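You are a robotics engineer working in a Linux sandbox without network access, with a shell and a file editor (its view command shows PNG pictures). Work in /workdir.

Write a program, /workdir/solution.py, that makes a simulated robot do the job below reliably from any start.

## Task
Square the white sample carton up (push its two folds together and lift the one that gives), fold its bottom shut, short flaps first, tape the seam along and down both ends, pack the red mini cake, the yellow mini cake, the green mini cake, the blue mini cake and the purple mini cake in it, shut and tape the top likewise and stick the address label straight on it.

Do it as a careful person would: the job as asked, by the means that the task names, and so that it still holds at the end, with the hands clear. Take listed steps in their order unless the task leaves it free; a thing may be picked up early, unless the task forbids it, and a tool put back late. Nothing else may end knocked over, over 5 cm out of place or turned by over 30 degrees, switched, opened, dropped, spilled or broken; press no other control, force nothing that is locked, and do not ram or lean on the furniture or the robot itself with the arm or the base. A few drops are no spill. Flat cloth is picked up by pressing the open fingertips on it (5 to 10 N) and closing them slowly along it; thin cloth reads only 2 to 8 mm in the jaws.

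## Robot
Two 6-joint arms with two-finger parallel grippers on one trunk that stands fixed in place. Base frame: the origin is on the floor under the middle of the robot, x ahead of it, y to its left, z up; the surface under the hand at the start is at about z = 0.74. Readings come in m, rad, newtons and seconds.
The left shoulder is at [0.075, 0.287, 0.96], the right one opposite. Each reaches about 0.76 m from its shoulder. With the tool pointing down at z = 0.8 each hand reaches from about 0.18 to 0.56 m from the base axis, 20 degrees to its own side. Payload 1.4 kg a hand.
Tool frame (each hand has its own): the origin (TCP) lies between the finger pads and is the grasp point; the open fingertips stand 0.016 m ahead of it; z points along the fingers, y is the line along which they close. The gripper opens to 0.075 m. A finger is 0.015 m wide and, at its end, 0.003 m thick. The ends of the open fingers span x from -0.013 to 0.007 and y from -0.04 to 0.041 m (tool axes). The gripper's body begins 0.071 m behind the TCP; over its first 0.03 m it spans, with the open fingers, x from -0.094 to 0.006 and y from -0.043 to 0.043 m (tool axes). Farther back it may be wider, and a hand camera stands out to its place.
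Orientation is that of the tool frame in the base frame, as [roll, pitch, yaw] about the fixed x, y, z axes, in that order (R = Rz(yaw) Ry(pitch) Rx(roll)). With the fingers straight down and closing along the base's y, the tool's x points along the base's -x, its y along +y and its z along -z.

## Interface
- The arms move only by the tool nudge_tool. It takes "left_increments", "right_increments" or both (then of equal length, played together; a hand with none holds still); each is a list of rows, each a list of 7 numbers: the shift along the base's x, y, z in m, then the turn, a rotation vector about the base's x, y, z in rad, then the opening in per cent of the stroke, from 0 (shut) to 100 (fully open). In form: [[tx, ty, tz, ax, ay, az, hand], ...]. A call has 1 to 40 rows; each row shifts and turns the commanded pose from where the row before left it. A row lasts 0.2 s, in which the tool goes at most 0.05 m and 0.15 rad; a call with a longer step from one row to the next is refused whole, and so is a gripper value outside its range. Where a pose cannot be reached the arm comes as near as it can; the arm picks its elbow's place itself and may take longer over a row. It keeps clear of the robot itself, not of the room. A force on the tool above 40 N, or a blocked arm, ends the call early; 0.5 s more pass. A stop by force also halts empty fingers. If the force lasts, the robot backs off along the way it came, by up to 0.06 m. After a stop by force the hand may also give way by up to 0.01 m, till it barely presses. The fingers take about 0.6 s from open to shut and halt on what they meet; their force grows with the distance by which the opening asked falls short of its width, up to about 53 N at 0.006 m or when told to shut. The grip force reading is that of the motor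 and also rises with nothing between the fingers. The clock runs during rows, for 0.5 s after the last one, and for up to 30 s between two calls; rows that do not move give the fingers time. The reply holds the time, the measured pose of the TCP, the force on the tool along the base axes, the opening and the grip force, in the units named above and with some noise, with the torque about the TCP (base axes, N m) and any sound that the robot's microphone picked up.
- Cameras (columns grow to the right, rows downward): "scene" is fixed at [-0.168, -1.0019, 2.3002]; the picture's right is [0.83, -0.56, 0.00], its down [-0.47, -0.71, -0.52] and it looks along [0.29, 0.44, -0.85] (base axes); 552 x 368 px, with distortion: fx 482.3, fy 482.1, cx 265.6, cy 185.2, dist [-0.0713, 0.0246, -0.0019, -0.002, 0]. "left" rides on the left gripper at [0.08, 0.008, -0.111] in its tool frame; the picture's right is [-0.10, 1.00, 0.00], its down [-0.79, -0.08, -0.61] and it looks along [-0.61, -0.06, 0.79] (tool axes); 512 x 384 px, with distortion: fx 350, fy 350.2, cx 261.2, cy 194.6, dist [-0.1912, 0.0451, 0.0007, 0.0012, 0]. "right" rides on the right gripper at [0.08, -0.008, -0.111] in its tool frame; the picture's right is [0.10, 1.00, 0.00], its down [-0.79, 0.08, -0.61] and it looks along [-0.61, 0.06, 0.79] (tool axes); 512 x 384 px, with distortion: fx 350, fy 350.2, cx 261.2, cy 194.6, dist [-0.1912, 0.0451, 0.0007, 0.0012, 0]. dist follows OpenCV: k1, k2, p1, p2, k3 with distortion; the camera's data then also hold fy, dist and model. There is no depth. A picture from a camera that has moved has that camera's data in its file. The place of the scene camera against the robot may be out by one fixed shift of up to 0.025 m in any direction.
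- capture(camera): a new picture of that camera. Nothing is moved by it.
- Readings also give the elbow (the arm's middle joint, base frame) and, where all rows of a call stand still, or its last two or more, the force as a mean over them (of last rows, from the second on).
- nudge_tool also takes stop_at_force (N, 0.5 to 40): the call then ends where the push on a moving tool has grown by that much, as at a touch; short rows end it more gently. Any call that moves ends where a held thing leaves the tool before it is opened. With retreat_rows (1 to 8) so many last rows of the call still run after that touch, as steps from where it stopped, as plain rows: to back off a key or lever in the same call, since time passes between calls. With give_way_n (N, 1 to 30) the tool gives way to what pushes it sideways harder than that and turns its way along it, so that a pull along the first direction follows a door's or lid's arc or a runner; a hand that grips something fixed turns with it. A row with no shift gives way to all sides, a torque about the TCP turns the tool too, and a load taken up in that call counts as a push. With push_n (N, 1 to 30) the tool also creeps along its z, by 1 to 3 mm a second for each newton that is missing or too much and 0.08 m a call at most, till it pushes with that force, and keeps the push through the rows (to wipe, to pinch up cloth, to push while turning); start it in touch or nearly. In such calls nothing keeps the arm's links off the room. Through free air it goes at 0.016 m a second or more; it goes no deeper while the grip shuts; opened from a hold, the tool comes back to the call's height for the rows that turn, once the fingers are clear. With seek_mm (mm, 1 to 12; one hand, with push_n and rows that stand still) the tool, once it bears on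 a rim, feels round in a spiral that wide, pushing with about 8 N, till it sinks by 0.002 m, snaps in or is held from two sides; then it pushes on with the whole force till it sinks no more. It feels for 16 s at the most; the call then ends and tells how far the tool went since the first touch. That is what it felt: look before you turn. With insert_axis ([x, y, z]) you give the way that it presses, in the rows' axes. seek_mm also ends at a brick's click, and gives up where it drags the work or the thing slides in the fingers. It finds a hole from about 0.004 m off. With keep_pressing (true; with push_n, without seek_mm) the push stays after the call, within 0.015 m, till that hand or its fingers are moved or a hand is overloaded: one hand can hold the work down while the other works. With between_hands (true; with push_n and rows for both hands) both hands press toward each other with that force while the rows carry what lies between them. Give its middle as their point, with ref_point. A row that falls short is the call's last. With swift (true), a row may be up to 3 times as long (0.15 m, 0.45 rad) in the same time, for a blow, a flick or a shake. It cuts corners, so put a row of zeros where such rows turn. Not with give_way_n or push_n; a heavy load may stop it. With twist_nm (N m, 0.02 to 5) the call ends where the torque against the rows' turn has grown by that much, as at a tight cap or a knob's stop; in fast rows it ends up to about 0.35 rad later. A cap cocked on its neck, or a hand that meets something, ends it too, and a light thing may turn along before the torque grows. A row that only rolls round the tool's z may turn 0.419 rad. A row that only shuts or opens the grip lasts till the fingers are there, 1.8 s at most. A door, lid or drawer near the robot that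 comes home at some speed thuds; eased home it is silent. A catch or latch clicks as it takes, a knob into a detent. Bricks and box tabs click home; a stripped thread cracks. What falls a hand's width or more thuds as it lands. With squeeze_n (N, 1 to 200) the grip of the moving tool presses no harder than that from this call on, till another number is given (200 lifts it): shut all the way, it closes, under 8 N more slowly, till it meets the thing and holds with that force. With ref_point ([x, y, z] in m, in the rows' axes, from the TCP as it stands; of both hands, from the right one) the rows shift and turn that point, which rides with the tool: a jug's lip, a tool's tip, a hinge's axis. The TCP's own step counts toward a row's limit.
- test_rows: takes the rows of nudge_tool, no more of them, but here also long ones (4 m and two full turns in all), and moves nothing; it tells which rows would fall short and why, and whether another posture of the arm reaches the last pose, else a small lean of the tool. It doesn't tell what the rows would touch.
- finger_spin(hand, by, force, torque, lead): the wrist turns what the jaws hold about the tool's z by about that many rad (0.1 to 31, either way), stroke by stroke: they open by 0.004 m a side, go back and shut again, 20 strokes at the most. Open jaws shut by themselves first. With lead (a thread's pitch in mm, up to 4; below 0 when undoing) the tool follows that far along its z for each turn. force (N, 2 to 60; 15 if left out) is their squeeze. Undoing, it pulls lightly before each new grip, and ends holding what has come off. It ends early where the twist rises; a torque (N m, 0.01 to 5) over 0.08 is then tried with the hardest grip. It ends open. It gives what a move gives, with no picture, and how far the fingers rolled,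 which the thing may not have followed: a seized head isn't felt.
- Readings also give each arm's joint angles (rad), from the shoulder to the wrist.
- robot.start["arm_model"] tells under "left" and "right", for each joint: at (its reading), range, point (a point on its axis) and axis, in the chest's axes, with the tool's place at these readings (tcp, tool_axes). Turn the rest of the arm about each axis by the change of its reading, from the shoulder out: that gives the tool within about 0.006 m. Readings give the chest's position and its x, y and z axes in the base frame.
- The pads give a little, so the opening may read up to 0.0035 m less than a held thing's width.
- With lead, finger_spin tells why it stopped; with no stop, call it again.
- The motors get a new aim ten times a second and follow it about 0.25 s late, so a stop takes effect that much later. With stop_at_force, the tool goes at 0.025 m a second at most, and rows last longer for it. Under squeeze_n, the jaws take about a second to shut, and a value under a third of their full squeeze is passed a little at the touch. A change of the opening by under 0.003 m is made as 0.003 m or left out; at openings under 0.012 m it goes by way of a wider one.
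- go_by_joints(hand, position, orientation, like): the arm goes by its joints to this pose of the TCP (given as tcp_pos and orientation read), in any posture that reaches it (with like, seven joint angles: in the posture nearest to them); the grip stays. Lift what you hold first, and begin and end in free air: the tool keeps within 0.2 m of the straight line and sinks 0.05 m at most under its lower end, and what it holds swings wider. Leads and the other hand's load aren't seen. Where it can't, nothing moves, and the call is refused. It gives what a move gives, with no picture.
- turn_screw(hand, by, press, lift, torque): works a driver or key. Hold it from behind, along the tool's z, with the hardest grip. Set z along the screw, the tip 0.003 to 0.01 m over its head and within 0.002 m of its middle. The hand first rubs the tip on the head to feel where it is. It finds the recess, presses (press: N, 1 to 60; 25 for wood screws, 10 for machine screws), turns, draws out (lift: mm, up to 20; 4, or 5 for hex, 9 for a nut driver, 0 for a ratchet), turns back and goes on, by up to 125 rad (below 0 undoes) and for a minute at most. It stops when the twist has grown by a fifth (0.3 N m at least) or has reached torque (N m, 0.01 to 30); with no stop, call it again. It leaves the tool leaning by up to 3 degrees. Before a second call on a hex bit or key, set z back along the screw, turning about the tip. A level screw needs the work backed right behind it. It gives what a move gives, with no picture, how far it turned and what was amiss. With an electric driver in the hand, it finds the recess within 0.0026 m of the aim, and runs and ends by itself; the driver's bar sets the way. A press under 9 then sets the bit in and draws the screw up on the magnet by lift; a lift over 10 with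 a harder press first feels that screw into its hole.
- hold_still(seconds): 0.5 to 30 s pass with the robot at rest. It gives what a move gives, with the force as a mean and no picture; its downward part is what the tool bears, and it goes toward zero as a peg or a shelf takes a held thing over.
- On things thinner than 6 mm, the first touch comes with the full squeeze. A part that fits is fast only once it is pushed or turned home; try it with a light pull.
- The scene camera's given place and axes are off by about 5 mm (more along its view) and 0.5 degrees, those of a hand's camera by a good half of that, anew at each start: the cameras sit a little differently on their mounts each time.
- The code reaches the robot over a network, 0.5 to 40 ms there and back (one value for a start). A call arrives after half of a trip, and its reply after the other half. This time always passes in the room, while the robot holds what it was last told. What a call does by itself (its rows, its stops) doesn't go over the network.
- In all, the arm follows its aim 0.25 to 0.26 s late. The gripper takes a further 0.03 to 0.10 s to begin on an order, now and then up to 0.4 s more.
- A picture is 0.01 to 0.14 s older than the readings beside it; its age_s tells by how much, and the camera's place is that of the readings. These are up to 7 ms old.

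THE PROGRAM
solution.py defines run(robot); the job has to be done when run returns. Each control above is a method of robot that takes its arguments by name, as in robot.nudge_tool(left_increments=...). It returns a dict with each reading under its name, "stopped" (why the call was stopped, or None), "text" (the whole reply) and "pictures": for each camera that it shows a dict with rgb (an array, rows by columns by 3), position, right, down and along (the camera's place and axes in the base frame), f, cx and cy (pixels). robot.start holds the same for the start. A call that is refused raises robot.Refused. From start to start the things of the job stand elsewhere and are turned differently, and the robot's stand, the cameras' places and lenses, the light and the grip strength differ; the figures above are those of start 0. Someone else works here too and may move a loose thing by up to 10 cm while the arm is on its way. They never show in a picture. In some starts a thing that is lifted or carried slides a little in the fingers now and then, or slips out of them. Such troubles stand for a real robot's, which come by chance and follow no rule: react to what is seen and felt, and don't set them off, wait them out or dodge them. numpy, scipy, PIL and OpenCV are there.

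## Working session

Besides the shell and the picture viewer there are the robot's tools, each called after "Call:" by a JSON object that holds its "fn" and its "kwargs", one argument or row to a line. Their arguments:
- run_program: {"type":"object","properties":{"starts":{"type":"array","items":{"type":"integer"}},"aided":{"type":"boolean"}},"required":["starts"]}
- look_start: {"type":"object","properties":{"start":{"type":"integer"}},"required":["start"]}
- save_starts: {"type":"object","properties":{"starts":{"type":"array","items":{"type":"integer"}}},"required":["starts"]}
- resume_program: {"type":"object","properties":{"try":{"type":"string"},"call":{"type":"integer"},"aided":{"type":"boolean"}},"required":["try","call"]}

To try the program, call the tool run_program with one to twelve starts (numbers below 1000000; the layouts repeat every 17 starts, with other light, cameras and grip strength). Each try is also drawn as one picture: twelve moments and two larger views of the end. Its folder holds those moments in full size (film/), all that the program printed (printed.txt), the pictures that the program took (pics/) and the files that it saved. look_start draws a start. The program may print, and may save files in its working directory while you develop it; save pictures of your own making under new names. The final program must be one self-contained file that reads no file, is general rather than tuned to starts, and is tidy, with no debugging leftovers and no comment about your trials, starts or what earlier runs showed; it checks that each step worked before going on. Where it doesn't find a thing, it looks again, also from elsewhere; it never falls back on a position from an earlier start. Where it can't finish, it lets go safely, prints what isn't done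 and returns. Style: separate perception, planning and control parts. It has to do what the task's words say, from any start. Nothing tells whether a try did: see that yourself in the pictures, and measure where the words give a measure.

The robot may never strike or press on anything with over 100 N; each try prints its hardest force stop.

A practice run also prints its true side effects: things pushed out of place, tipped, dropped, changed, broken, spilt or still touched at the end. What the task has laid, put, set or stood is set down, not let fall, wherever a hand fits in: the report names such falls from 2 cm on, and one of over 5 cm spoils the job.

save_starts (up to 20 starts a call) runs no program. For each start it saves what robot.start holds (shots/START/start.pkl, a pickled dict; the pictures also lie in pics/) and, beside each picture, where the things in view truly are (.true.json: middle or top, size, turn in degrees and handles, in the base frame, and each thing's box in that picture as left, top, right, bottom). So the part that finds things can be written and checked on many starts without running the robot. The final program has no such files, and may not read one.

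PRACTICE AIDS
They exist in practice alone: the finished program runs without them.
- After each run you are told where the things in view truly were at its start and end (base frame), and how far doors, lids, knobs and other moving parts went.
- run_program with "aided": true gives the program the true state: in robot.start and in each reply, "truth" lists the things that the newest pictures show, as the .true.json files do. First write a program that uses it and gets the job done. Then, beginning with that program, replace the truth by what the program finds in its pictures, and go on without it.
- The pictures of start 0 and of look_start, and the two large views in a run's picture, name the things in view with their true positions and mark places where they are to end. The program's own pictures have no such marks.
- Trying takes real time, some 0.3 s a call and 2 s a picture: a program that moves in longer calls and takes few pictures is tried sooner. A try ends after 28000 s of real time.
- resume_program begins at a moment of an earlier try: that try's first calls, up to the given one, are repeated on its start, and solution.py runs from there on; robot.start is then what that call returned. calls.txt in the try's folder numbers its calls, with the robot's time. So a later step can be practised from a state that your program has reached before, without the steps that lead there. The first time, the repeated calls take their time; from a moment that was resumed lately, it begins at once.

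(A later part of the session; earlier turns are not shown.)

Call:
{"fn": "run_program", "kwargs": {
  "starts": [289,292,293,295,296,297,298,300,302,304],
  "aided": true
}}

```text
start 289: the program ran to its end; ended at 815 s after 459 calls; force stops 0; side effects: so gun is still touched; picture: runs/087_start289/film.png
truly, at the start (base frame, m): white sample carton middle [0.352, -0.234, 0.742], turned -110.0 degrees; mini cake middle [0.302, 0.277, 0.76], turned -38.0 degrees; white sample carton inside top [0.311, -0.218, 0.828], turned -110.0 degrees; mini cake middle [0.262, 0.041, 0.76], turned -45.0 degrees; mini cake middle [0.376, -0.052, 0.76], turned 84.0 degrees; mini cake middle [0.437, 0.163, 0.76], turned -39.0 degrees; mini cake middle [0.333, 0.132, 0.76], turned -127.0 degrees; address label middle [0.555, -0.042, 0.815], turned -113.0 degrees; white sample carton left wall middle [0.365, -0.201, 0.749], turned to 2.0 degrees (shut 90.0, open 0.0); white sample carton left bottom flap middle [0.28, -0.17, 0.749], turned to 0.0 degrees (shut 90.0, open 0.0); white sample carton front bottom flap middle [0.264, -0.201, 0.742], turned to 0.0 degrees (shut 90.0, open 0.0); white sample carton left top flap middle [0.449, -0.232, 0.749], turned to 0.0 degrees (shut 90.0, open 0.0); white sample carton front top flap middle [0.44, -0.267, 0.742], turned to 0.0 degrees (shut 90.0, open 0.0); white sample carton back wall middle [0.293, -0.393, 0.752], turned to 178.0 degrees (shut 90.0, open 0.0); white sample carton back bottom flap middle [0.205, -0.36, 0.752], turned to 0.0 degrees (shut 90.0, open 0.0); label feeder middle [0.579, -0.052, 0.777], turned -113.0 degrees
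truly, at the end (base frame, m): white sample carton middle [0.374, -0.274, 0.876], turned -53.0 degrees; mini cake middle [0.302, 0.277, 0.76], turned -38.0 degrees; white sample carton inside top [0.443, -0.222, 0.921], turned -53.0 degrees; mini cake middle [0.496, 0.095, 0.76], turned -15.0 degrees; mini cake middle [0.249, 0.121, 0.76], turned 9.0 degrees; mini cake middle [0.437, 0.163, 0.76], turned -39.0 degrees; mini cake middle [0.333, 0.132, 0.76], turned -127.0 degrees; address label middle [0.555, -0.042, 0.815], turned -113.0 degrees; red tape gun middle [0.61, -0.437, 1.125], turned 95.0 degrees; white sample carton front bottom flap middle [0.401, -0.254, 0.954], turned to 51.7 degrees (shut 90.0, open 0.0); white sample carton left bottom flap middle [0.397, -0.161, 0.925], turned to 88.0 degrees (shut 90.0, open 0.0); white sample carton back bottom flap middle [0.489, -0.192, 0.956], turned to 48.4 degrees (shut 90.0, open 0.0); white sample carton right bottom flap middle [0.492, -0.286, 0.925], turned to 87.9 degrees (shut 90.0, open 0.0); white sample carton back wall middle [0.515, -0.173, 0.876], turned to 90.9 degrees (shut 90.0, open 0.0); white sample carton right wall middle [0.517, -0.321, 0.876], turned to 89.1 degrees (shut 90.0, open 0.0); leaflet middle [0.708, -0.451, 0.873], turned -95.0 degrees
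truly, parts that move: white sample carton left wall turns from 90 (shut) to 0 (open) degrees: 2 at the start, 2 to 135 on the way, 89.1 at the end; white sample carton left bottom flap turns from 90 (shut) to 0 (open) degrees: 0 at the start, -2.5 to 99.2 on the way, 88 at the end; white sample carton front bottom flap turns from 90 (shut) to 0 (open) degrees: 0 at the start, -52.9 to 90.3 on the way, 51.7 at the end; white sample carton left top flap turns from 90 (shut) to 0 (open) degrees: 0 at the start, -8.9 to 0 on the way, -1.3 at the end; white sample carton front top flap turns from 90 (shut) to 0 (open) degrees: 0 at the start, -0.9 to 4.1 on the way, 0 at the end; white sample carton back wall turns from 90 (shut) to 0 (open) degrees: 178 at the start, 45 to 178 on the way, 90.9 at the end; white sample carton back bottom flap turns from 90 (shut) to 0 (open) degrees: 0 at the start, -42.7 to 90.3 on the way, 48.4 at the end; white sample carton back top flap turns from 90 (shut) to 0 (open) degrees: 0 at the start, 0 to 9.2 on the way, 0.5 at the end
Trouble: the right hand has missed the flap.
Trouble: the right hand has missed the flap.
Trouble: the carton has been moved.
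Trouble: the carton has been moved.
Trouble: the carton has been moved.
Trouble: the carton has been moved.
FAILED 459 bottom Stop()

start 292: the program ran to its end; ended at 1277 s after 712 calls; force stops 0; side effects: none; picture: runs/087_start292/film.png
truly, at the start (base frame, m): white sample carton middle [0.372, -0.214, 0.742], turned -88.0 degrees; mini cake middle [0.294, 0.19, 0.76], turned 18.0 degrees; white sample carton inside top [0.327, -0.216, 0.828], turned -88.0 degrees; mini cake middle [0.327, 0.031, 0.76], turned -106.0 degrees; mini cake middle [0.42, -0.016, 0.76], turned -171.0 degrees; mini cake middle [0.541, -0.087, 0.76], turned 9.0 degrees; mini cake middle [0.376, 0.221, 0.76], turned -108.0 degrees; address label middle [0.537, 0.071, 0.815], turned -88.0 degrees; white sample carton left wall middle [0.37, -0.179, 0.749], turned to 2.0 degrees (shut 90.0, open 0.0); white sample carton left bottom flap middle [0.28, -0.183, 0.749], turned to 0.0 degrees (shut 90.0, open 0.0); white sample carton front bottom flap middle [0.278, -0.218, 0.742], turned to 0.0 degrees (shut 90.0, open 0.0); white sample carton left top flap middle [0.46, -0.175, 0.749], turned to 0.0 degrees (shut 90.0, open 0.0); white sample carton front top flap middle [0.465, -0.21, 0.742], turned to 0.0 degrees (shut 90.0, open 0.0); white sample carton back wall middle [0.379, -0.384, 0.752], turned to 178.0 degrees (shut 90.0, open 0.0); white sample carton back bottom flap middle [0.285, -0.388, 0.752], turned to 0.0 degrees (shut 90.0, open 0.0); white sample carton back top flap middle [0.473, -0.38, 0.752], turned to 0.0 degrees (shut 90.0, open 0.0)
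truly, at the end (base frame, m): white sample carton middle [0.514, -0.172, 0.792], turned -54.0 degrees; address label middle [0.434, -0.209, 0.845], turned -143.0 degrees; white sample carton back top flap middle [0.409, -0.25, 0.843], turned to 90.2 degrees (shut 90.0, open 0.0); white sample carton back wall middle [0.375, -0.276, 0.792], turned to 90.7 degrees (shut 90.0, open 0.0); white sample carton right top flap middle [0.49, -0.287, 0.839], turned to 90.0 degrees (shut 90.0, open 0.0); white sample carton left top flap middle [0.398, -0.16, 0.839], turned to 90.0 degrees (shut 90.0, open 0.0); white sample carton right wall middle [0.516, -0.322, 0.792], turned to 89.3 degrees (shut 90.0, open 0.0); red tape gun middle [0.455, -0.619, 0.769], turned 12.0 degrees; white sample carton front top flap middle [0.479, -0.197, 0.843], turned to 90.2 degrees (shut 90.0, open 0.0)
truly, parts that move: white sample carton left wall turns from 90 (shut) to 0 (open) degrees: 2 at the start, 2 to 135 on the way, 89.3 at the end; white sample carton left bottom flap turns from 90 (shut) to 0 (open) degrees: 0 at the start, 0 to 98.5 on the way, 89.7 at the end; white sample carton front bottom flap turns from 90 (shut) to 0 (open) degrees: 0 at the start, -52.7 to 90.3 on the way, 90 at the end; white sample carton left top flap turns from 90 (shut) to 0 (open) degrees: 0 at the start, -0.5 to 99.1 on the way, 90 at the end; white sample carton front top flap turns from 90 (shut) to 0 (open) degrees: 0 at the start, -53.1 to 90.3 on the way, 90.2 at the end; white sample carton back wall turns from 90 (shut) to 0 (open) degrees: 178 at the start, 45 to 178 on the way, 90.7 at the end; white sample carton back bottom flap turns from 90 (shut) to 0 (open) degrees: 0 at the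 start, -43.4 to 90.3 on the way, 90 at the end; white sample carton back top flap turns from 90 (shut) to 0 (open) degrees: 0 at the start, -52.9 to 90.3 on the way, 90.2 at the end
reached end

start 293: the program ran to its end; ended at 906 s after 515 calls; force stops 0; side effects: none; picture: runs/087_start293/film.png
truly, at the start (base frame, m): mini cake middle [0.442, 0.24, 0.76], turned 81.0 degrees; white sample carton inside top [0.446, -0.233, 0.828], turned -90.0 degrees; mini cake middle [0.579, 0.186, 0.76], turned -65.0 degrees; mini cake middle [0.355, -0.013, 0.76], turned 168.0 degrees; mini cake middle [0.531, -0.04, 0.76], turned 149.0 degrees; mini cake middle [0.351, 0.26, 0.76], turned -73.0 degrees; address label middle [0.611, 0.07, 0.815], turned -92.0 degrees; white sample carton left bottom flap middle [0.4, -0.198, 0.749], turned to 0.0 degrees (shut 90.0, open 0.0); white sample carton front bottom flap middle [0.396, -0.233, 0.742], turned to 0.0 degrees (shut 90.0, open 0.0); white sample carton left wall middle [0.49, -0.198, 0.749], turned to 2.0 degrees (shut 90.0, open 0.0); white sample carton back bottom flap middle [0.396, -0.403, 0.752], turned to 0.0 degrees (shut 90.0, open 0.0); white sample carton left top flap middle [0.58, -0.198, 0.749], turned to 0.0 degrees (shut 90.0, open 0.0); white sample carton right bottom flap middle [0.4, -0.438, 0.745], turned to -0.0 degrees (shut 90.0, open 0.0); white sample carton front top flap middle [0.584, -0.233, 0.742], turned to 0.0 degrees (shut 90.0, open 0.0)
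truly, at the end (base frame, m): white sample carton middle [0.376, -0.256, 0.876], turned -56.0 degrees; mini cake middle [0.442, 0.24, 0.76], turned 81.0 degrees; mini cake middle [0.579, 0.186, 0.76], turned -65.0 degrees; mini cake middle [0.377, 0.032, 0.76], turned 33.0 degrees; mini cake middle [0.45, 0.053, 0.76], turned 15.0 degrees; mini cake middle [0.351, 0.26, 0.76], turned -73.0 degrees; address label middle [0.611, 0.07, 0.815], turned -92.0 degrees; white sample carton front bottom flap middle [0.405, -0.237, 0.954], turned to 52.3 degrees (shut 90.0, open 0.0); white sample carton left bottom flap middle [0.405, -0.143, 0.925], turned to 87.9 degrees (shut 90.0, open 0.0); white sample carton left wall middle [0.382, -0.107, 0.876], turned to 89.3 degrees (shut 90.0, open 0.0); white sample carton back bottom flap middle [0.493, -0.18, 0.953], turned to 53.1 degrees (shut 90.0, open 0.0); white sample carton right bottom flap middle [0.493, -0.274, 0.925], turned to 88.0 degrees (shut 90.0, open 0.0); white sample carton back wall middle [0.522, -0.161, 0.876], turned to 90.7 degrees (shut 90.0, open 0.0); white sample carton left top flap middle [0.382, -0.107, 0.787], turned to 0.0 degrees (shut 90.0, open 0.0); white sample carton right wall middle [0.517, -0.31, 0.876], turned to 89.3 degrees (shut 90.0, open 0.0); white sample carton front top flap middle [0.377, -0.255, 0.783], turned to 0.6 degrees (shut 90.0, open 0.0)
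truly, parts that move: white sample carton left bottom flap turns from 90 (shut) to 0 (open) degrees: 0 at the start, -0.5 to 101.7 on the way, 87.9 at the end; white sample carton front bottom flap turns from 90 (shut) to 0 (open) degrees: 0 at the start, -53.5 to 90.3 on the way, 52.3 at the end; white sample carton left wall turns from 90 (shut) to 0 (open) degrees: 2 at the start, 2 to 135 on the way, 89.3 at the end; white sample carton back bottom flap turns from 90 (shut) to 0 (open) degrees: 0 at the start, -42.9 to 90.3 on the way, 53.1 at the end; white sample carton left top flap turns from 90 (shut) to 0 (open) degrees: 0 at the start, 0 to 0 on the way, 0 at the end; white sample carton right bottom flap turns from 90 (shut) to 0 (open) degrees: -0 at the start, -0 to 149 on the way, 88 at the end; white sample carton front top flap turns from 90 (shut) to 0 (open) degrees: 0 at the start, -1 to 1.7 on the way, 0.6 at the end; white sample carton back wall turns from 90 (shut) to 0 (open) degrees: 178 at the start, 45 to 178 on the way, 90.7 at the end
Trouble: an arm was stopped on its way: stopped in row 5 (right hand): the held thing left the tool; the commanded pose is now the measured one.
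Trouble: the gun is not to be found.
Trouble: the gun is not to be found.
Trouble: the gun is not to be found.
Trouble: the gun is not to be found.
Trouble: the gun is not to be found.
reached bottom

start 295: the program ran to its end; ended at 1156 s after 642 calls; force stops 0; side effects: so navy is still touched; picture: runs/087_start295/film.png
truly, at the start (base frame, m): white sample carton middle [0.376, -0.136, 0.742], turned -96.0 degrees; mini cake middle [0.357, 0.289, 0.76], turned 117.0 degrees; white sample carton inside top [0.332, -0.131, 0.828], turned -96.0 degrees; mini cake middle [0.503, 0.012, 0.76], turned -90.0 degrees; mini cake middle [0.316, 0.186, 0.76], turned 63.0 degrees; mini cake middle [0.276, 0.281, 0.76], turned 81.0 degrees; mini cake middle [0.423, 0.139, 0.76], turned 176.0 degrees; address label middle [0.537, 0.115, 0.815], turned -96.0 degrees; white sample carton right bottom flap middle [0.267, -0.331, 0.745], turned to -0.0 degrees (shut 90.0, open 0.0); white sample carton back bottom flap middle [0.266, -0.295, 0.752], turned to 0.0 degrees (shut 90.0, open 0.0); white sample carton back wall middle [0.36, -0.305, 0.752], turned to 178.0 degrees (shut 90.0, open 0.0); red tape gun middle [0.363, -0.562, 0.769], turned 4.0 degrees; white sample carton back top flap middle [0.453, -0.314, 0.752], turned to 0.0 degrees (shut 90.0, open 0.0); label feeder middle [0.563, 0.112, 0.777], turned -96.0 degrees; white sample carton front bottom flap middle [0.283, -0.126, 0.742], turned to 0.0 degrees (shut 90.0, open 0.0); white sample carton left bottom flap middle [0.29, -0.092, 0.749], turned to 0.0 degrees (shut 90.0, open 0.0)
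truly, at the end (base frame, m): white sample carton middle [0.509, -0.163, 0.792], turned -59.0 degrees; mini cake middle [0.457, -0.167, 0.766], turned 167.0 degrees; mini cake middle [0.296, -0.075, 0.78], turned -104.0 degrees; mini cake middle [0.423, 0.139, 0.76], turned 176.0 degrees; address label middle [0.537, 0.115, 0.815], turned -96.0 degrees; white sample carton left wall middle [0.371, -0.104, 0.792], turned to 90.1 degrees (shut 90.0, open 0.0); white sample carton left top flap middle [0.371, -0.104, 0.882], turned to -0.6 degrees (shut 90.0, open 0.0); white sample carton back wall middle [0.36, -0.253, 0.792], turned to 89.9 degrees (shut 90.0, open 0.0); white sample carton back bottom flap middle [0.397, -0.231, 0.742], turned to 90.2 degrees (shut 90.0, open 0.0); white sample carton front bottom flap middle [0.472, -0.186, 0.742], turned to 90.2 degrees (shut 90.0, open 0.0); white sample carton back top flap middle [0.342, -0.264, 0.881], turned to -28.5 degrees (shut 90.0, open 0.0); white sample carton front top flap middle [0.526, -0.153, 0.881], turned to -28.0 degrees (shut 90.0, open 0.0); white sample carton right bottom flap middle [0.475, -0.275, 0.746], turned to 89.9 degrees (shut 90.0, open 0.0); white sample carton right wall middle [0.497, -0.312, 0.792], turned to 90.1 degrees (shut 90.0, open 0.0); white sample carton right top flap middle [0.497, -0.312, 0.882], turned to -0.1 degrees (shut 90.0, open 0.0); label feeder middle [0.563, 0.112, 0.777], turned -96.0 degrees
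truly, parts that move: white sample carton right bottom flap turns from 90 (shut) to 0 (open) degrees: -0 at the start, -1.6 to 150.4 on the way, 89.9 at the end; white sample carton back bottom flap turns from 90 (shut) to 0 (open) degrees: 0 at the start, -42.8 to 90.3 on the way, 90.2 at the end; white sample carton back wall turns from 90 (shut) to 0 (open) degrees: 178 at the start, 45 to 178 on the way, 89.9 at the end; white sample carton back top flap turns from 90 (shut) to 0 (open) degrees: 0 at the start, -53.2 to 4.3 on the way, -28.5 at the end; white sample carton front bottom flap turns from 90 (shut) to 0 (open) degrees: 0 at the start, -53.5 to 90.3 on the way, 90.2 at the end; white sample carton left bottom flap turns from 90 (shut) to 0 (open) degrees: 0 at the start, 0 to 102.8 on the way, 89.9 at the end; white sample carton left wall turns from 90 (shut) to 0 (open) degrees: 2 at the start, 2 to 135 on the way, 90.1 at the end; white sample carton left top flap turns from 90 (shut) to 0 (open) degrees: 0 at the start, -0.6 to 0 on the way, -0.6 at the end
Trouble: the carton has been moved.
Trouble: an arm was stopped: out of reach, approached as far as the arm can: row 2 (row 2: the arm would meet the robot's body; short by 0.005 m and 0.0 rad).
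Trouble: an arm was stopped: out of reach, approached as far as the arm can: row 1 (row 1: the arm would meet the robot's body; short by 0.005 m and 0.0 rad).
Trouble: an arm was stopped: out of reach, approached as far as the arm can: row 1 (row 1: the arm would meet the robot's body; short by 0.006 m and 0.0 rad).
Trouble: an arm was stopped: out of reach, approached as far as the arm can: row 1 (row 1: the arm would meet the robot's body; short by 0.006 m and 0.0 rad).
Trouble: an arm was stopped: out of reach, approached as far as the arm can: row 1 (row 1: the arm would meet the robot's body; short by 0.005 m and 0.0 rad).
FAILED 642 blue Stop()

start 296: the program ran to its end; ended at 1335 s after 751 calls; force stops 0; side effects: none; picture: runs/087_start296/film.png
truly, at the start (base frame, m): white sample carton middle [0.462, -0.197, 0.742], turned -88.0 degrees; mini cake middle [0.514, 0.272, 0.76], turned 101.0 degrees; white sample carton inside top [0.418, -0.198, 0.828], turned -88.0 degrees; mini cake middle [0.694, -0.135, 0.76], turned 163.0 degrees; mini cake middle [0.533, 0.008, 0.76], turned -174.0 degrees; mini cake middle [0.452, 0.108, 0.76], turned -46.0 degrees; mini cake middle [0.412, 0.203, 0.76], turned 156.0 degrees; address label middle [0.631, 0.082, 0.815], turned -91.0 degrees; white sample carton left bottom flap middle [0.372, -0.164, 0.749], turned to 0.0 degrees (shut 90.0, open 0.0); white sample carton front bottom flap middle [0.369, -0.199, 0.742], turned to 0.0 degrees (shut 90.0, open 0.0); white sample carton left wall middle [0.462, -0.162, 0.749], turned to 2.0 degrees (shut 90.0, open 0.0); white sample carton back bottom flap middle [0.373, -0.369, 0.752], turned to 0.0 degrees (shut 90.0, open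 0.0); white sample carton left top flap middle [0.551, -0.159, 0.749], turned to 0.0 degrees (shut 90.0, open 0.0); white sample carton front top flap middle [0.556, -0.194, 0.742], turned to 0.0 degrees (shut 90.0, open 0.0); white sample carton back wall middle [0.467, -0.366, 0.752], turned to 178.0 degrees (shut 90.0, open 0.0); white sample carton right bottom flap middle [0.378, -0.404, 0.745], turned to -0.0 degrees (shut 90.0, open 0.0)
truly, at the end (base frame, m): white sample carton middle [0.523, -0.172, 0.792], turned -54.0 degrees; address label middle [0.442, -0.213, 0.845], turned -143.0 degrees; white sample carton back top flap middle [0.417, -0.249, 0.843], turned to 90.2 degrees (shut 90.0, open 0.0); white sample carton back wall middle [0.383, -0.275, 0.792], turned to 90.0 degrees (shut 90.0, open 0.0); white sample carton right top flap middle [0.499, -0.287, 0.839], turned to 89.9 degrees (shut 90.0, open 0.0); white sample carton left top flap middle [0.406, -0.16, 0.839], turned to 89.9 degrees (shut 90.0, open 0.0); white sample carton right wall middle [0.525, -0.321, 0.792], turned to 90.0 degrees (shut 90.0, open 0.0); white sample carton front top flap middle [0.488, -0.197, 0.843], turned to 89.9 degrees (shut 90.0, open 0.0)
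truly, parts that move: white sample carton left bottom flap turns from 90 (shut) to 0 (open) degrees: 0 at the start, 0 to 100.8 on the way, 89.7 at the end; white sample carton front bottom flap turns from 90 (shut) to 0 (open) degrees: 0 at the start, -53.3 to 90.3 on the way, 90 at the end; white sample carton left wall turns from 90 (shut) to 0 (open) degrees: 2 at the start, 2 to 135 on the way, 90 at the end; white sample carton back bottom flap turns from 90 (shut) to 0 (open) degrees: 0 at the start, -42.6 to 90.3 on the way, 90 at the end; white sample carton left top flap turns from 90 (shut) to 0 (open) degrees: 0 at the start, 0 to 100.1 on the way, 89.9 at the end; white sample carton front top flap turns from 90 (shut) to 0 (open) degrees: 0 at the start, -43 to 90.3 on the way, 89.9 at the end; white sample carton back wall turns from 90 (shut) to 0 (open) degrees: 178 at the start, 45 to 178 on the way, 90 at the end; white sample carton right bottom flap turns from 90 (shut) to 0 (open) degrees: -0 at the start, -0.7 to 150.3 on the way, 89.7 at the end
reached end

start 297: the program ran to its end; ended at 1434 s after 809 calls; force stops 0; side effects: none; picture: runs/087_start297/film.png
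truly, at the start (base frame, m): white sample carton middle [0.396, -0.335, 0.742], turned -112.0 degrees; mini cake middle [0.322, 0.082, 0.76], turned -167.0 degrees; white sample carton inside top [0.355, -0.318, 0.828], turned -112.0 degrees; mini cake middle [0.431, 0.119, 0.76], turned -127.0 degrees; mini cake middle [0.339, -0.095, 0.76], turned -124.0 degrees; mini cake middle [0.41, 0.03, 0.76], turned -85.0 degrees; mini cake middle [0.506, -0.151, 0.76], turned 79.0 degrees; address label middle [0.577, 0.021, 0.815], turned -122.0 degrees; white sample carton left bottom flap middle [0.327, -0.268, 0.749], turned to 0.0 degrees (shut 90.0, open 0.0); white sample carton front bottom flap middle [0.31, -0.299, 0.742], turned to 0.0 degrees (shut 90.0, open 0.0); white sample carton left wall middle [0.41, -0.302, 0.749], turned to 2.0 degrees (shut 90.0, open 0.0); white sample carton left top flap middle [0.493, -0.336, 0.749], turned to 0.0 degrees (shut 90.0, open 0.0); white sample carton back bottom flap middle [0.245, -0.456, 0.752], turned to 0.0 degrees (shut 90.0, open 0.0); white sample carton front top flap middle [0.483, -0.37, 0.742], turned to 0.0 degrees (shut 90.0, open 0.0); white sample carton back wall middle [0.332, -0.492, 0.752], turned to 178.0 degrees (shut 90.0, open 0.0); white sample carton back top flap middle [0.419, -0.527, 0.752], turned to 0.0 degrees (shut 90.0, open 0.0)
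truly, at the end (base frame, m): white sample carton middle [0.505, -0.169, 0.792], turned -54.0 degrees; address label middle [0.423, -0.207, 0.845], turned -142.0 degrees; white sample carton back top flap middle [0.4, -0.246, 0.843], turned to 90.2 degrees (shut 90.0, open 0.0); white sample carton back wall middle [0.365, -0.271, 0.792], turned to 90.1 degrees (shut 90.0, open 0.0); white sample carton right top flap middle [0.481, -0.284, 0.839], turned to 90.0 degrees (shut 90.0, open 0.0); white sample carton left top flap middle [0.389, -0.157, 0.839], turned to 90.0 degrees (shut 90.0, open 0.0); white sample carton right wall middle [0.507, -0.319, 0.792], turned to 89.9 degrees (shut 90.0, open 0.0); white sample carton front top flap middle [0.47, -0.195, 0.843], turned to 90.2 degrees (shut 90.0, open 0.0); red tape gun middle [0.361, -0.714, 0.769], turned -4.0 degrees
truly, parts that move: white sample carton left bottom flap turns from 90 (shut) to 0 (open) degrees: 0 at the start, 0 to 101 on the way, 89.7 at the end; white sample carton front bottom flap turns from 90 (shut) to 0 (open) degrees: 0 at the start, -52.6 to 90.3 on the way, 90 at the end; white sample carton left wall turns from 90 (shut) to 0 (open) degrees: 2 at the start, 2 to 135 on the way, 89.9 at the end; white sample carton left top flap turns from 90 (shut) to 0 (open) degrees: 0 at the start, 0 to 99.4 on the way, 90 at the end; white sample carton back bottom flap turns from 90 (shut) to 0 (open) degrees: 0 at the start, -43.3 to 90.3 on the way, 90 at the end; white sample carton front top flap turns from 90 (shut) to 0 (open) degrees: 0 at the start, -53.1 to 90.3 on the way, 90.2 at the end; white sample carton back wall turns from 90 (shut) to 0 (open) degrees: 178 at the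 start, 45 to 178 on the way, 90.1 at the end; white sample carton back top flap turns from 90 (shut) to 0 (open) degrees: 0 at the start, -53.2 to 90.3 on the way, 90.2 at the end
Trouble: the carton has been moved.
Trouble: the carton has been moved.
reached end

start 298: the program ran to its end; ended at 1333 s after 743 calls; force stops 0; side effects: none; picture: runs/087_start298/film.png
truly, at the start (base frame, m): white sample carton middle [0.408, -0.235, 0.742], turned -82.0 degrees; mini cake middle [0.455, 0.237, 0.76], turned 4.0 degrees; white sample carton inside top [0.364, -0.242, 0.828], turned -82.0 degrees; mini cake middle [0.386, 0.041, 0.76], turned -41.0 degrees; mini cake middle [0.357, -0.054, 0.76], turned -102.0 degrees; mini cake middle [0.361, 0.155, 0.76], turned -80.0 degrees; mini cake middle [0.557, -0.014, 0.76], turned 79.0 degrees; address label middle [0.567, 0.132, 0.815], turned -62.0 degrees; white sample carton left bottom flap middle [0.314, -0.213, 0.749], turned to 0.0 degrees (shut 90.0, open 0.0); white sample carton left wall middle [0.404, -0.201, 0.749], turned to 2.0 degrees (shut 90.0, open 0.0); white sample carton front bottom flap middle [0.315, -0.248, 0.742], turned to 0.0 degrees (shut 90.0, open 0.0); white sample carton left top flap middle [0.493, -0.188, 0.749], turned to 0.0 degrees (shut 90.0, open 0.0); white sample carton front top flap middle [0.501, -0.223, 0.742], turned to 0.0 degrees (shut 90.0, open 0.0); white sample carton back bottom flap middle [0.339, -0.417, 0.752], turned to 0.0 degrees (shut 90.0, open 0.0); white sample carton back wall middle [0.432, -0.404, 0.752], turned to 178.0 degrees (shut 90.0, open 0.0); white sample carton back top flap middle [0.525, -0.391, 0.752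], turned to 0.0 degrees (shut 90.0, open 0.0)
truly, at the end (base frame, m): white sample carton middle [0.522, -0.165, 0.792], turned -53.0 degrees; address label middle [0.443, -0.204, 0.845], turned -143.0 degrees; white sample carton back top flap middle [0.418, -0.244, 0.843], turned to 90.2 degrees (shut 90.0, open 0.0); white sample carton back wall middle [0.384, -0.27, 0.792], turned to 90.7 degrees (shut 90.0, open 0.0); white sample carton right top flap middle [0.499, -0.281, 0.839], turned to 90.0 degrees (shut 90.0, open 0.0); white sample carton left top flap middle [0.406, -0.154, 0.839], turned to 90.0 degrees (shut 90.0, open 0.0); white sample carton right wall middle [0.526, -0.316, 0.792], turned to 89.3 degrees (shut 90.0, open 0.0); white sample carton front top flap middle [0.487, -0.191, 0.843], turned to 90.2 degrees (shut 90.0, open 0.0)
truly, parts that move: white sample carton left bottom flap turns from 90 (shut) to 0 (open) degrees: 0 at the start, 0 to 100.6 on the way, 89.7 at the end; white sample carton left wall turns from 90 (shut) to 0 (open) degrees: 2 at the start, 2 to 135 on the way, 89.3 at the end; white sample carton front bottom flap turns from 90 (shut) to 0 (open) degrees: 0 at the start, -52.7 to 90.3 on the way, 90 at the end; white sample carton left top flap turns from 90 (shut) to 0 (open) degrees: 0 at the start, -0.4 to 101.7 on the way, 90 at the end; white sample carton front top flap turns from 90 (shut) to 0 (open) degrees: 0 at the start, -43.3 to 90.3 on the way, 90.2 at the end; white sample carton back bottom flap turns from 90 (shut) to 0 (open) degrees: 0 at the start, -42.8 to 90.3 on the way, 90 at the end; white sample carton back wall turns from 90 (shut) to 0 (open) degrees: 178 at the start, 45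 to 178 on the way, 90.7 at the end; white sample carton back top flap turns from 90 (shut) to 0 (open) degrees: 0 at the start, -52.8 to 90.3 on the way, 90.2 at the end
Trouble: the carton has been moved.
reached end

start 300: the program ran to its end; ended at 1406 s after 787 calls; force stops 0; side effects: none; picture: runs/087_start300/film.png
truly, at the start (base frame, m): white sample carton middle [0.56, -0.272, 0.742], turned -117.0 degrees; mini cake middle [0.452, 0.166, 0.76], turned 175.0 degrees; white sample carton inside top [0.521, -0.252, 0.828], turned -117.0 degrees; mini cake middle [0.383, -0.078, 0.76], turned -116.0 degrees; mini cake middle [0.544, 0.041, 0.76], turned -102.0 degrees; mini cake middle [0.542, 0.13, 0.76], turned 67.0 degrees; mini cake middle [0.503, -0.052, 0.76], turned -178.0 degrees; address label middle [0.657, 0.004, 0.815], turned -111.0 degrees; white sample carton front bottom flap middle [0.477, -0.229, 0.742], turned to 0.0 degrees (shut 90.0, open 0.0); white sample carton left bottom flap middle [0.496, -0.2, 0.749], turned to 0.0 degrees (shut 90.0, open 0.0); white sample carton back bottom flap middle [0.4, -0.381, 0.752], turned to 0.0 degrees (shut 90.0, open 0.0); white sample carton right bottom flap middle [0.388, -0.414, 0.745], turned to -0.0 degrees (shut 90.0, open 0.0); white sample carton left wall middle [0.576, -0.24, 0.749], turned to 2.0 degrees (shut 90.0, open 0.0); white sample carton back wall middle [0.484, -0.423, 0.752], turned to 178.0 degrees (shut 90.0, open 0.0); white sample carton left top flap middle [0.656, -0.281, 0.749], turned to 0.0 degrees (shut 90.0, open 0.0); white sample carton front top flap middle [0.644, -0.314, 0.742], turned to 0.0 degrees (shut 90.0, open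 0.0)
truly, at the end (base frame, m): white sample carton middle [0.522, -0.172, 0.792], turned -53.0 degrees; address label middle [0.446, -0.211, 0.845], turned -141.0 degrees; white sample carton back top flap middle [0.418, -0.25, 0.843], turned to 90.2 degrees (shut 90.0, open 0.0); white sample carton back wall middle [0.383, -0.276, 0.792], turned to 90.2 degrees (shut 90.0, open 0.0); white sample carton right top flap middle [0.5, -0.287, 0.839], turned to 90.0 degrees (shut 90.0, open 0.0); white sample carton left top flap middle [0.406, -0.161, 0.839], turned to 90.0 degrees (shut 90.0, open 0.0); white sample carton right wall middle [0.526, -0.322, 0.792], turned to 89.8 degrees (shut 90.0, open 0.0); white sample carton front top flap middle [0.488, -0.198, 0.843], turned to 90.3 degrees (shut 90.0, open 0.0)
truly, parts that move: white sample carton front bottom flap turns from 90 (shut) to 0 (open) degrees: 0 at the start, -53.5 to 90.3 on the way, 90 at the end; white sample carton left bottom flap turns from 90 (shut) to 0 (open) degrees: 0 at the start, 0 to 103.9 on the way, 89.7 at the end; white sample carton back bottom flap turns from 90 (shut) to 0 (open) degrees: 0 at the start, -43.1 to 90.3 on the way, 90 at the end; white sample carton right bottom flap turns from 90 (shut) to 0 (open) degrees: -0 at the start, -0.1 to 151.8 on the way, 89.7 at the end; white sample carton left wall turns from 90 (shut) to 0 (open) degrees: 2 at the start, 2 to 135 on the way, 89.8 at the end; white sample carton back wall turns from 90 (shut) to 0 (open) degrees: 178 at the start, 45 to 178 on the way, 90.2 at the end; white sample carton left top flap turns from 90 (shut) to 0 (open) degrees: 0 at the start, -0.8 to 103.9 on the way, 90 at the end; white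 sample carton front top flap turns from 90 (shut) to 0 (open) degrees: 0 at the start, -43 to 90.3 on the way, 90.3 at the end
Trouble: the carton has been moved.
reached end

start 302: the program ran to its end; ended at 1368 s after 782 calls; force stops 0; side effects: none; picture: runs/087_start302/film.png
truly, at the start (base frame, m): white sample carton middle [0.473, -0.188, 0.742], turned -48.0 degrees; mini cake middle [0.328, 0.249, 0.76], turned -118.0 degrees; white sample carton inside top [0.44, -0.218, 0.828], turned -48.0 degrees; mini cake middle [0.347, 0.112, 0.76], turned -173.0 degrees; mini cake middle [0.371, -0.016, 0.76], turned -99.0 degrees; mini cake middle [0.434, 0.143, 0.76], turned -108.0 degrees; mini cake middle [0.534, 0.058, 0.76], turned 6.0 degrees; address label middle [0.604, 0.176, 0.815], turned -66.0 degrees; white sample carton left bottom flap middle [0.383, -0.222, 0.749], turned to 0.0 degrees (shut 90.0, open 0.0); white sample carton left wall middle [0.45, -0.162, 0.749], turned to 2.0 degrees (shut 90.0, open 0.0); white sample carton front bottom flap middle [0.403, -0.251, 0.742], turned to 0.0 degrees (shut 90.0, open 0.0); white sample carton left top flap middle [0.516, -0.101, 0.749], turned to 0.0 degrees (shut 90.0, open 0.0); white sample carton front top flap middle [0.543, -0.125, 0.742], turned to 0.0 degrees (shut 90.0, open 0.0); label feeder middle [0.627, 0.187, 0.777], turned -66.0 degrees; white sample carton back bottom flap middle [0.517, -0.377, 0.752], turned to 0.0 degrees (shut 90.0, open 0.0); white sample carton back wall middle [0.587, -0.314, 0.752], turned to 178.0 degrees (shut 90.0, open 0.0)
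truly, at the end (base frame, m): white sample carton middle [0.524, -0.17, 0.792], turned -53.0 degrees; address label middle [0.443, -0.211, 0.845], turned -142.0 degrees; white sample carton back top flap middle [0.42, -0.249, 0.843], turned to 90.2 degrees (shut 90.0, open 0.0); white sample carton back wall middle [0.385, -0.275, 0.792], turned to 90.0 degrees (shut 90.0, open 0.0); white sample carton right top flap middle [0.502, -0.285, 0.839], turned to 90.0 degrees (shut 90.0, open 0.0); white sample carton left top flap middle [0.407, -0.16, 0.839], turned to 90.0 degrees (shut 90.0, open 0.0); white sample carton right wall middle [0.528, -0.32, 0.792], turned to 90.0 degrees (shut 90.0, open 0.0); white sample carton front top flap middle [0.489, -0.196, 0.843], turned to 90.2 degrees (shut 90.0, open 0.0); white sample carton left wall middle [0.381, -0.125, 0.792], turned to 90.0 degrees (shut 90.0, open 0.0)
truly, parts that move: white sample carton left bottom flap turns from 90 (shut) to 0 (open) degrees: 0 at the start, 0 to 103.4 on the way, 89.7 at the end; white sample carton left wall turns from 90 (shut) to 0 (open) degrees: 2 at the start, 2 to 135 on the way, 90 at the end; white sample carton front bottom flap turns from 90 (shut) to 0 (open) degrees: 0 at the start, -53.8 to 90.3 on the way, 90 at the end; white sample carton left top flap turns from 90 (shut) to 0 (open) degrees: 0 at the start, -0.6 to 101.8 on the way, 90 at the end; white sample carton front top flap turns from 90 (shut) to 0 (open) degrees: 0 at the start, -42.7 to 90.3 on the way, 90.2 at the end; white sample carton back bottom flap turns from 90 (shut) to 0 (open) degrees: 0 at the start, -52 to 90.3 on the way, 90 at the end; white sample carton back wall turns from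 90 (shut) to 0 (open) degrees: 178 at the start, 45 to 178 on the way, 90 at the end; white sample carton right bottom flap turns from 90 (shut) to 0 (open) degrees: -0 at the start, -2.1 to 151.5 on the way, 89.7 at the end
reached end

start 304: the program ran to its end; ended at 1260 s after 705 calls; force stops 0; side effects: none; picture: runs/087_start304/film.png
truly, at the start (base frame, m): white sample carton middle [0.312, -0.197, 0.742], turned -97.0 degrees; mini cake middle [0.332, 0.266, 0.76], turned -66.0 degrees; white sample carton inside top [0.268, -0.191, 0.828], turned -97.0 degrees; mini cake middle [0.253, -0.013, 0.76], turned -125.0 degrees; mini cake middle [0.227, 0.13, 0.76], turned 151.0 degrees; mini cake middle [0.362, 0.134, 0.76], turned -94.0 degrees; mini cake middle [0.359, 0.034, 0.76], turned -30.0 degrees; address label middle [0.463, 0.167, 0.815], turned -81.0 degrees; white sample carton left wall middle [0.316, -0.162, 0.749], turned to 2.0 degrees (shut 90.0, open 0.0); white sample carton left bottom flap middle [0.227, -0.151, 0.749], turned to 0.0 degrees (shut 90.0, open 0.0); white sample carton front bottom flap middle [0.219, -0.185, 0.742], turned to 0.0 degrees (shut 90.0, open 0.0); white sample carton left top flap middle [0.406, -0.173, 0.749], turned to 0.0 degrees (shut 90.0, open 0.0); label feeder middle [0.489, 0.171, 0.777], turned -81.0 degrees; white sample carton front top flap middle [0.405, -0.208, 0.742], turned to 0.0 degrees (shut 90.0, open 0.0); white sample carton back wall middle [0.291, -0.365, 0.752], turned to 178.0 degrees (shut 90.0, open 0.0); white sample carton back bottom flap middle [0.198, -0.354, 0.752], turned to 0.0 degrees (shut 90.0, open 0.0)
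truly, at the end (base frame, m): white sample carton middle [0.518, -0.172, 0.792], turned -53.0 degrees; address label middle [0.434, -0.21, 0.845], turned -143.0 degrees; white sample carton back top flap middle [0.413, -0.249, 0.843], turned to 90.2 degrees (shut 90.0, open 0.0); white sample carton back wall middle [0.378, -0.275, 0.792], turned to 90.0 degrees (shut 90.0, open 0.0); white sample carton right top flap middle [0.495, -0.286, 0.839], turned to 90.0 degrees (shut 90.0, open 0.0); white sample carton left top flap middle [0.401, -0.16, 0.839], turned to 90.0 degrees (shut 90.0, open 0.0); white sample carton right wall middle [0.521, -0.321, 0.792], turned to 90.0 degrees (shut 90.0, open 0.0); white sample carton front top flap middle [0.483, -0.197, 0.843], turned to 90.2 degrees (shut 90.0, open 0.0); red tape gun middle [0.509, -0.541, 0.769], turned 0.0 degrees; label feeder middle [0.489, 0.171, 0.777], turned -81.0 degrees
truly, parts that move: white sample carton left wall turns from 90 (shut) to 0 (open) degrees: 2 at the start, 2 to 135 on the way, 90 at the end; white sample carton left bottom flap turns from 90 (shut) to 0 (open) degrees: 0 at the start, -0.3 to 101.1 on the way, 89.7 at the end; white sample carton front bottom flap turns from 90 (shut) to 0 (open) degrees: 0 at the start, -53.4 to 90.3 on the way, 90 at the end; white sample carton left top flap turns from 90 (shut) to 0 (open) degrees: 0 at the start, -0.4 to 101.7 on the way, 90 at the end; white sample carton front top flap turns from 90 (shut) to 0 (open) degrees: 0 at the start, -52.4 to 90.3 on the way, 90.2 at the end; white sample carton back wall turns from 90 (shut) to 0 (open) degrees: 178 at the start, 45 to 178 on the way, 90 at the end; white sample carton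 back bottom flap turns from 90 (shut) to 0 (open) degrees: 0 at the start, -42.7 to 90.3 on the way, 90 at the end; white sample carton right wall turns from 90 (shut) to 0 (open) degrees: 2 at the start, 2 to 135 on the way, 90 at the end
reached end
```

```bash
cd /workdir/dev; export OMP_NUM_THREADS=1 OPENBLAS_NUM_THREADS=1; for d in /workdir/runs/087*; do echo "== $d"; grep "^TEXT\|TROUBLE\|^TAPE\|^MOVED\|^SIGHT\|^INSIDE.*NONE" $d/log.txt | grep -v "heard: rip" | cut -c1-200; done
```

```text
== /workdir/runs/087_start289
TROUBLE 134 the right hand has missed the flap < upend:174 stand_up:150 confirm:21
TROUBLE 173 the right hand has missed the flap < upend:174 stand_up:150 confirm:21
SIGHT 319 False False true [ 1.771  0.405 -3.255] gap 0.036
TROUBLE 319 the carton has been moved < close:287 sight_gun:75 sight_gun:296 confirm:21
SIGHT 353 False False true [-1.8   -4.841  0.414] gap 0.038
TROUBLE 353 the carton has been moved < close:287 sight_gun:75 sight_gun:296 confirm:21
SIGHT 388 False False true [ 2.102  4.088 -2.43 ] gap 0.038
TROUBLE 388 the carton has been moved < close:287 sight_gun:75 sight_gun:296 confirm:21
SIGHT 424 False False true [ 1.747 -3.293 -1.58 ] gap 0.038
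TROUBLE 424 the carton has been moved < close:287 sight_gun:75 sight_gun:296 confirm:21
SIGHT 458 False False true [  1.148   0.862 -15.644] gap 0.038
TROUBLE 458 the carton has been moved < close:287 sight_gun:75 sight_gun:296 confirm:21
== /workdir/runs/087_start292
SIGHT 251 [-2.599 -0.088  9.112] like 0.93 true [-3.073 -2.214  5.48 ] gap 0.042
TEXT 288 heard: snap
TAPE 1.00 0.048 0.048 True
SIGHT 615 [-2.411  0.025  2.608] like 0.86 true [-3.719 -0.02   4.249] gap 0.042
TEXT 652 heard: snap
TAPE 1.00 0.048 0.048 True
== /workdir/runs/087_start293
TEXT 181 stopped in row 1 (right hand): the held thing left the tool; the commanded pose is now the measured one
SIGHT 256 [-1.959  0.003 -2.378] like 0.94 true [-1.968 -5.628 -0.436] gap 0.044
TEXT 261 heard: thud
TEXT 261 stopped in row 5 (right hand): the held thing left the tool; the commanded pose is now the measured one
TROUBLE 261 an arm was stopped on its way: stopped in row 5 (right hand): the held thing left the tool; the commanded pose is now the measured one < close:287 tape:90 tape:338 travel:91
TROUBLE 312 the gun is not to be found < close:276 stage_gun:246 known:92 look_for:89
TROUBLE 359 the gun is not to be found < close:276 stage_gun:246 known:92 look_for:89
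TROUBLE 406 the gun is not to be found < close:276 stage_gun:246 known:92 look_for:89
TROUBLE 453 the gun is not to be found < close:276 stage_gun:246 known:92 look_for:89
TROUBLE 500 the gun is not to be found < close:276 stage_gun:246 known:92 look_for:89
== /workdir/runs/087_start295
SIGHT 249 False False true [-4.314 -3.397  0.013] gap 0.044
TROUBLE 249 the carton has been moved < close:287 sight_gun:75 sight_gun:296 confirm:21
SIGHT 285 [-8.006 -0.27   0.021] like 0.91 true [-6.708 -3.62  -2.256] gap 0.044
TEXT 322 heard: snap
TAPE 1.01 0.048 0.048 True
TEXT 476 left hand out of reach, approached as far as the arm can: row 2 (row 2: the arm would meet the robot's body; short by 0.005 m and 0.0 rad)
TROUBLE 476 an arm was stopped: out of reach, approached as far as the arm can: row 2 (row 2: the arm would meet the robot's body; short by 0.005 m and 0.0 rad) < pack:389 move_cake:222 put_down:194 g
TEXT 508 left hand out of reach, approached as far as the arm can: row 1 (row 1: the arm would meet the robot's body; short by 0.005 m and 0.0 rad)
TROUBLE 508 an arm was stopped: out of reach, approached as far as the arm can: row 1 (row 1: the arm would meet the robot's body; short by 0.005 m and 0.0 rad) < pack:389 move_cake:222 put_down:194 g
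TEXT 542 left hand out of reach, approached as far as the arm can: row 1 (row 1: the arm would meet the robot's body; short by 0.006 m and 0.0 rad)
TROUBLE 542 an arm was stopped: out of reach, approached as far as the arm can: row 1 (row 1: the arm would meet the robot's body; short by 0.006 m and 0.0 rad) < pack:389 move_cake:222 put_down:194 g
TEXT 576 left hand out of reach, approached as far as the arm can: row 1 (row 1: the arm would meet the robot's body; short by 0.006 m and 0.0 rad)
TROUBLE 576 an arm was stopped: out of reach, approached as far as the arm can: row 1 (row 1: the arm would meet the robot's body; short by 0.006 m and 0.0 rad) < pack:389 move_cake:222 put_down:194 g
TEXT 609 left hand out of reach, approached as far as the arm can: row 1 (row 1: the arm would meet the robot's body; short by 0.005 m and 0.0 rad)
TROUBLE 609 an arm was stopped: out of reach, approached as far as the arm can: row 1 (row 1: the arm would meet the robot's body; short by 0.005 m and 0.0 rad) < pack:389 move_cake:222 put_down:194 g
TEXT 640 left hand out of reach, approached as far as the arm can: row 1 (row 1: the arm would meet the robot's body; short by 0.004 m and 0.017 rad)
TEXT 641 left hand out of reach, approached as far as the arm can: row 1 (row 1: the arm would meet the robot's body; short by 0.005 m and 0.0 rad)
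TROUBLE 641 an arm was stopped: out of reach, approached as far as the arm can: row 1 (row 1: the arm would meet the robot's body; short by 0.005 m and 0.0 rad) < pack:389 move_cake:222 put_down:194 g
== /workdir/runs/087_start296
SIGHT 236 [-3.565 -0.073  9.068] like 0.96 true [-3.376 -1.983  5.128] gap 0.042
TEXT 273 heard: snap
TAPE 1.00 0.048 0.048 True
SIGHT 633 [-7.292  0.001  3.09 ] like 0.94 true [-6.633  1.123  2.993] gap 0.042
TEXT 670 heard: snap
TAPE 1.00 0.048 0.048 True
== /workdir/runs/087_start297
TEXT 179 stopped in row 2 (right hand): the held thing left the tool; the commanded pose is now the measured one
SIGHT 265 False False true [-3.817 -0.992  0.067] gap 0.042
TROUBLE 265 the carton has been moved < close:287 sight_gun:75 sight_gun:296 confirm:21
SIGHT 299 False False true [-5.461 -1.149  1.936] gap 0.044
TROUBLE 299 the carton has been moved < close:287 sight_gun:75 sight_gun:296 confirm:21
SIGHT 334 [-5.22   0.038  4.882] like 0.97 true [-2.461 -1.041  2.235] gap 0.044
TEXT 370 heard: snap
TAPE 1.00 0.048 0.048 True
SIGHT 692 [-3.345  0.008  3.558] like 0.90 true [-2.204  0.891  1.135] gap 0.048
TEXT 727 heard: snap
TAPE 1.00 0.048 0.048 True
== /workdir/runs/087_start298
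SIGHT 250 False False true [-2.445  1.658  9.539] gap 0.040
TROUBLE 250 the carton has been moved < close:287 sight_gun:75 sight_gun:296 confirm:21
SIGHT 286 [-5.5   -0.073  8.474] like 0.91 true [-2.844  0.327  8.168] gap 0.042
TEXT 321 heard: snap
TAPE 1.00 0.048 0.048 True
SIGHT 626 [-6.004 -0.002  0.369] like 0.87 true [-3.837 -0.55   3.39 ] gap 0.042
TEXT 663 heard: snap
TAPE 1.00 0.048 0.048 True
== /workdir/runs/087_start300
SIGHT 274 False False true [-1.872 -2.348  5.06 ] gap 0.044
TROUBLE 274 the carton has been moved < close:287 sight_gun:75 sight_gun:296 confirm:21
SIGHT 311 [-4.422  0.018  7.483] like 0.97 true [-2.72  -2.363  3.584] gap 0.046
TEXT 348 heard: snap
TAPE 1.00 0.048 0.048 True
SIGHT 669 [-1.956 -0.003 -2.605] like 0.90 true [-2.347 -2.279 -1.127] gap 0.046
TEXT 706 heard: snap
TAPE 1.00 0.048 0.048 True
== /workdir/runs/087_start302
SIGHT 263 [-5.083  0.003  1.467] like 0.95 true [-4.567 -6.016  0.982] gap 0.046
TEXT 300 heard: snap
TAPE 1.00 0.048 0.048 True
SIGHT 661 [-2.164 -0.01  -0.237] like 0.82 true [-2.876 -3.637  2.244] gap 0.046
TEXT 698 heard: snap
TAPE 1.00 0.048 0.048 True
== /workdir/runs/087_start304
TEXT 169 stopped in row 2 (right hand): the held thing left the tool; the commanded pose is now the measured one
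SIGHT 252 [-5.182 -0.005  3.799] like 0.98 true [-5.639 -2.624  2.824] gap 0.042
TEXT 289 heard: snap
TAPE 1.01 0.048 0.048 True
SIGHT 589 [1.818 0.002 3.269] like 0.85 true [ 1.656 -3.723  1.393] gap 0.042
TEXT 624 heard: snap
TAPE 1.01 0.048 0.048 True
```

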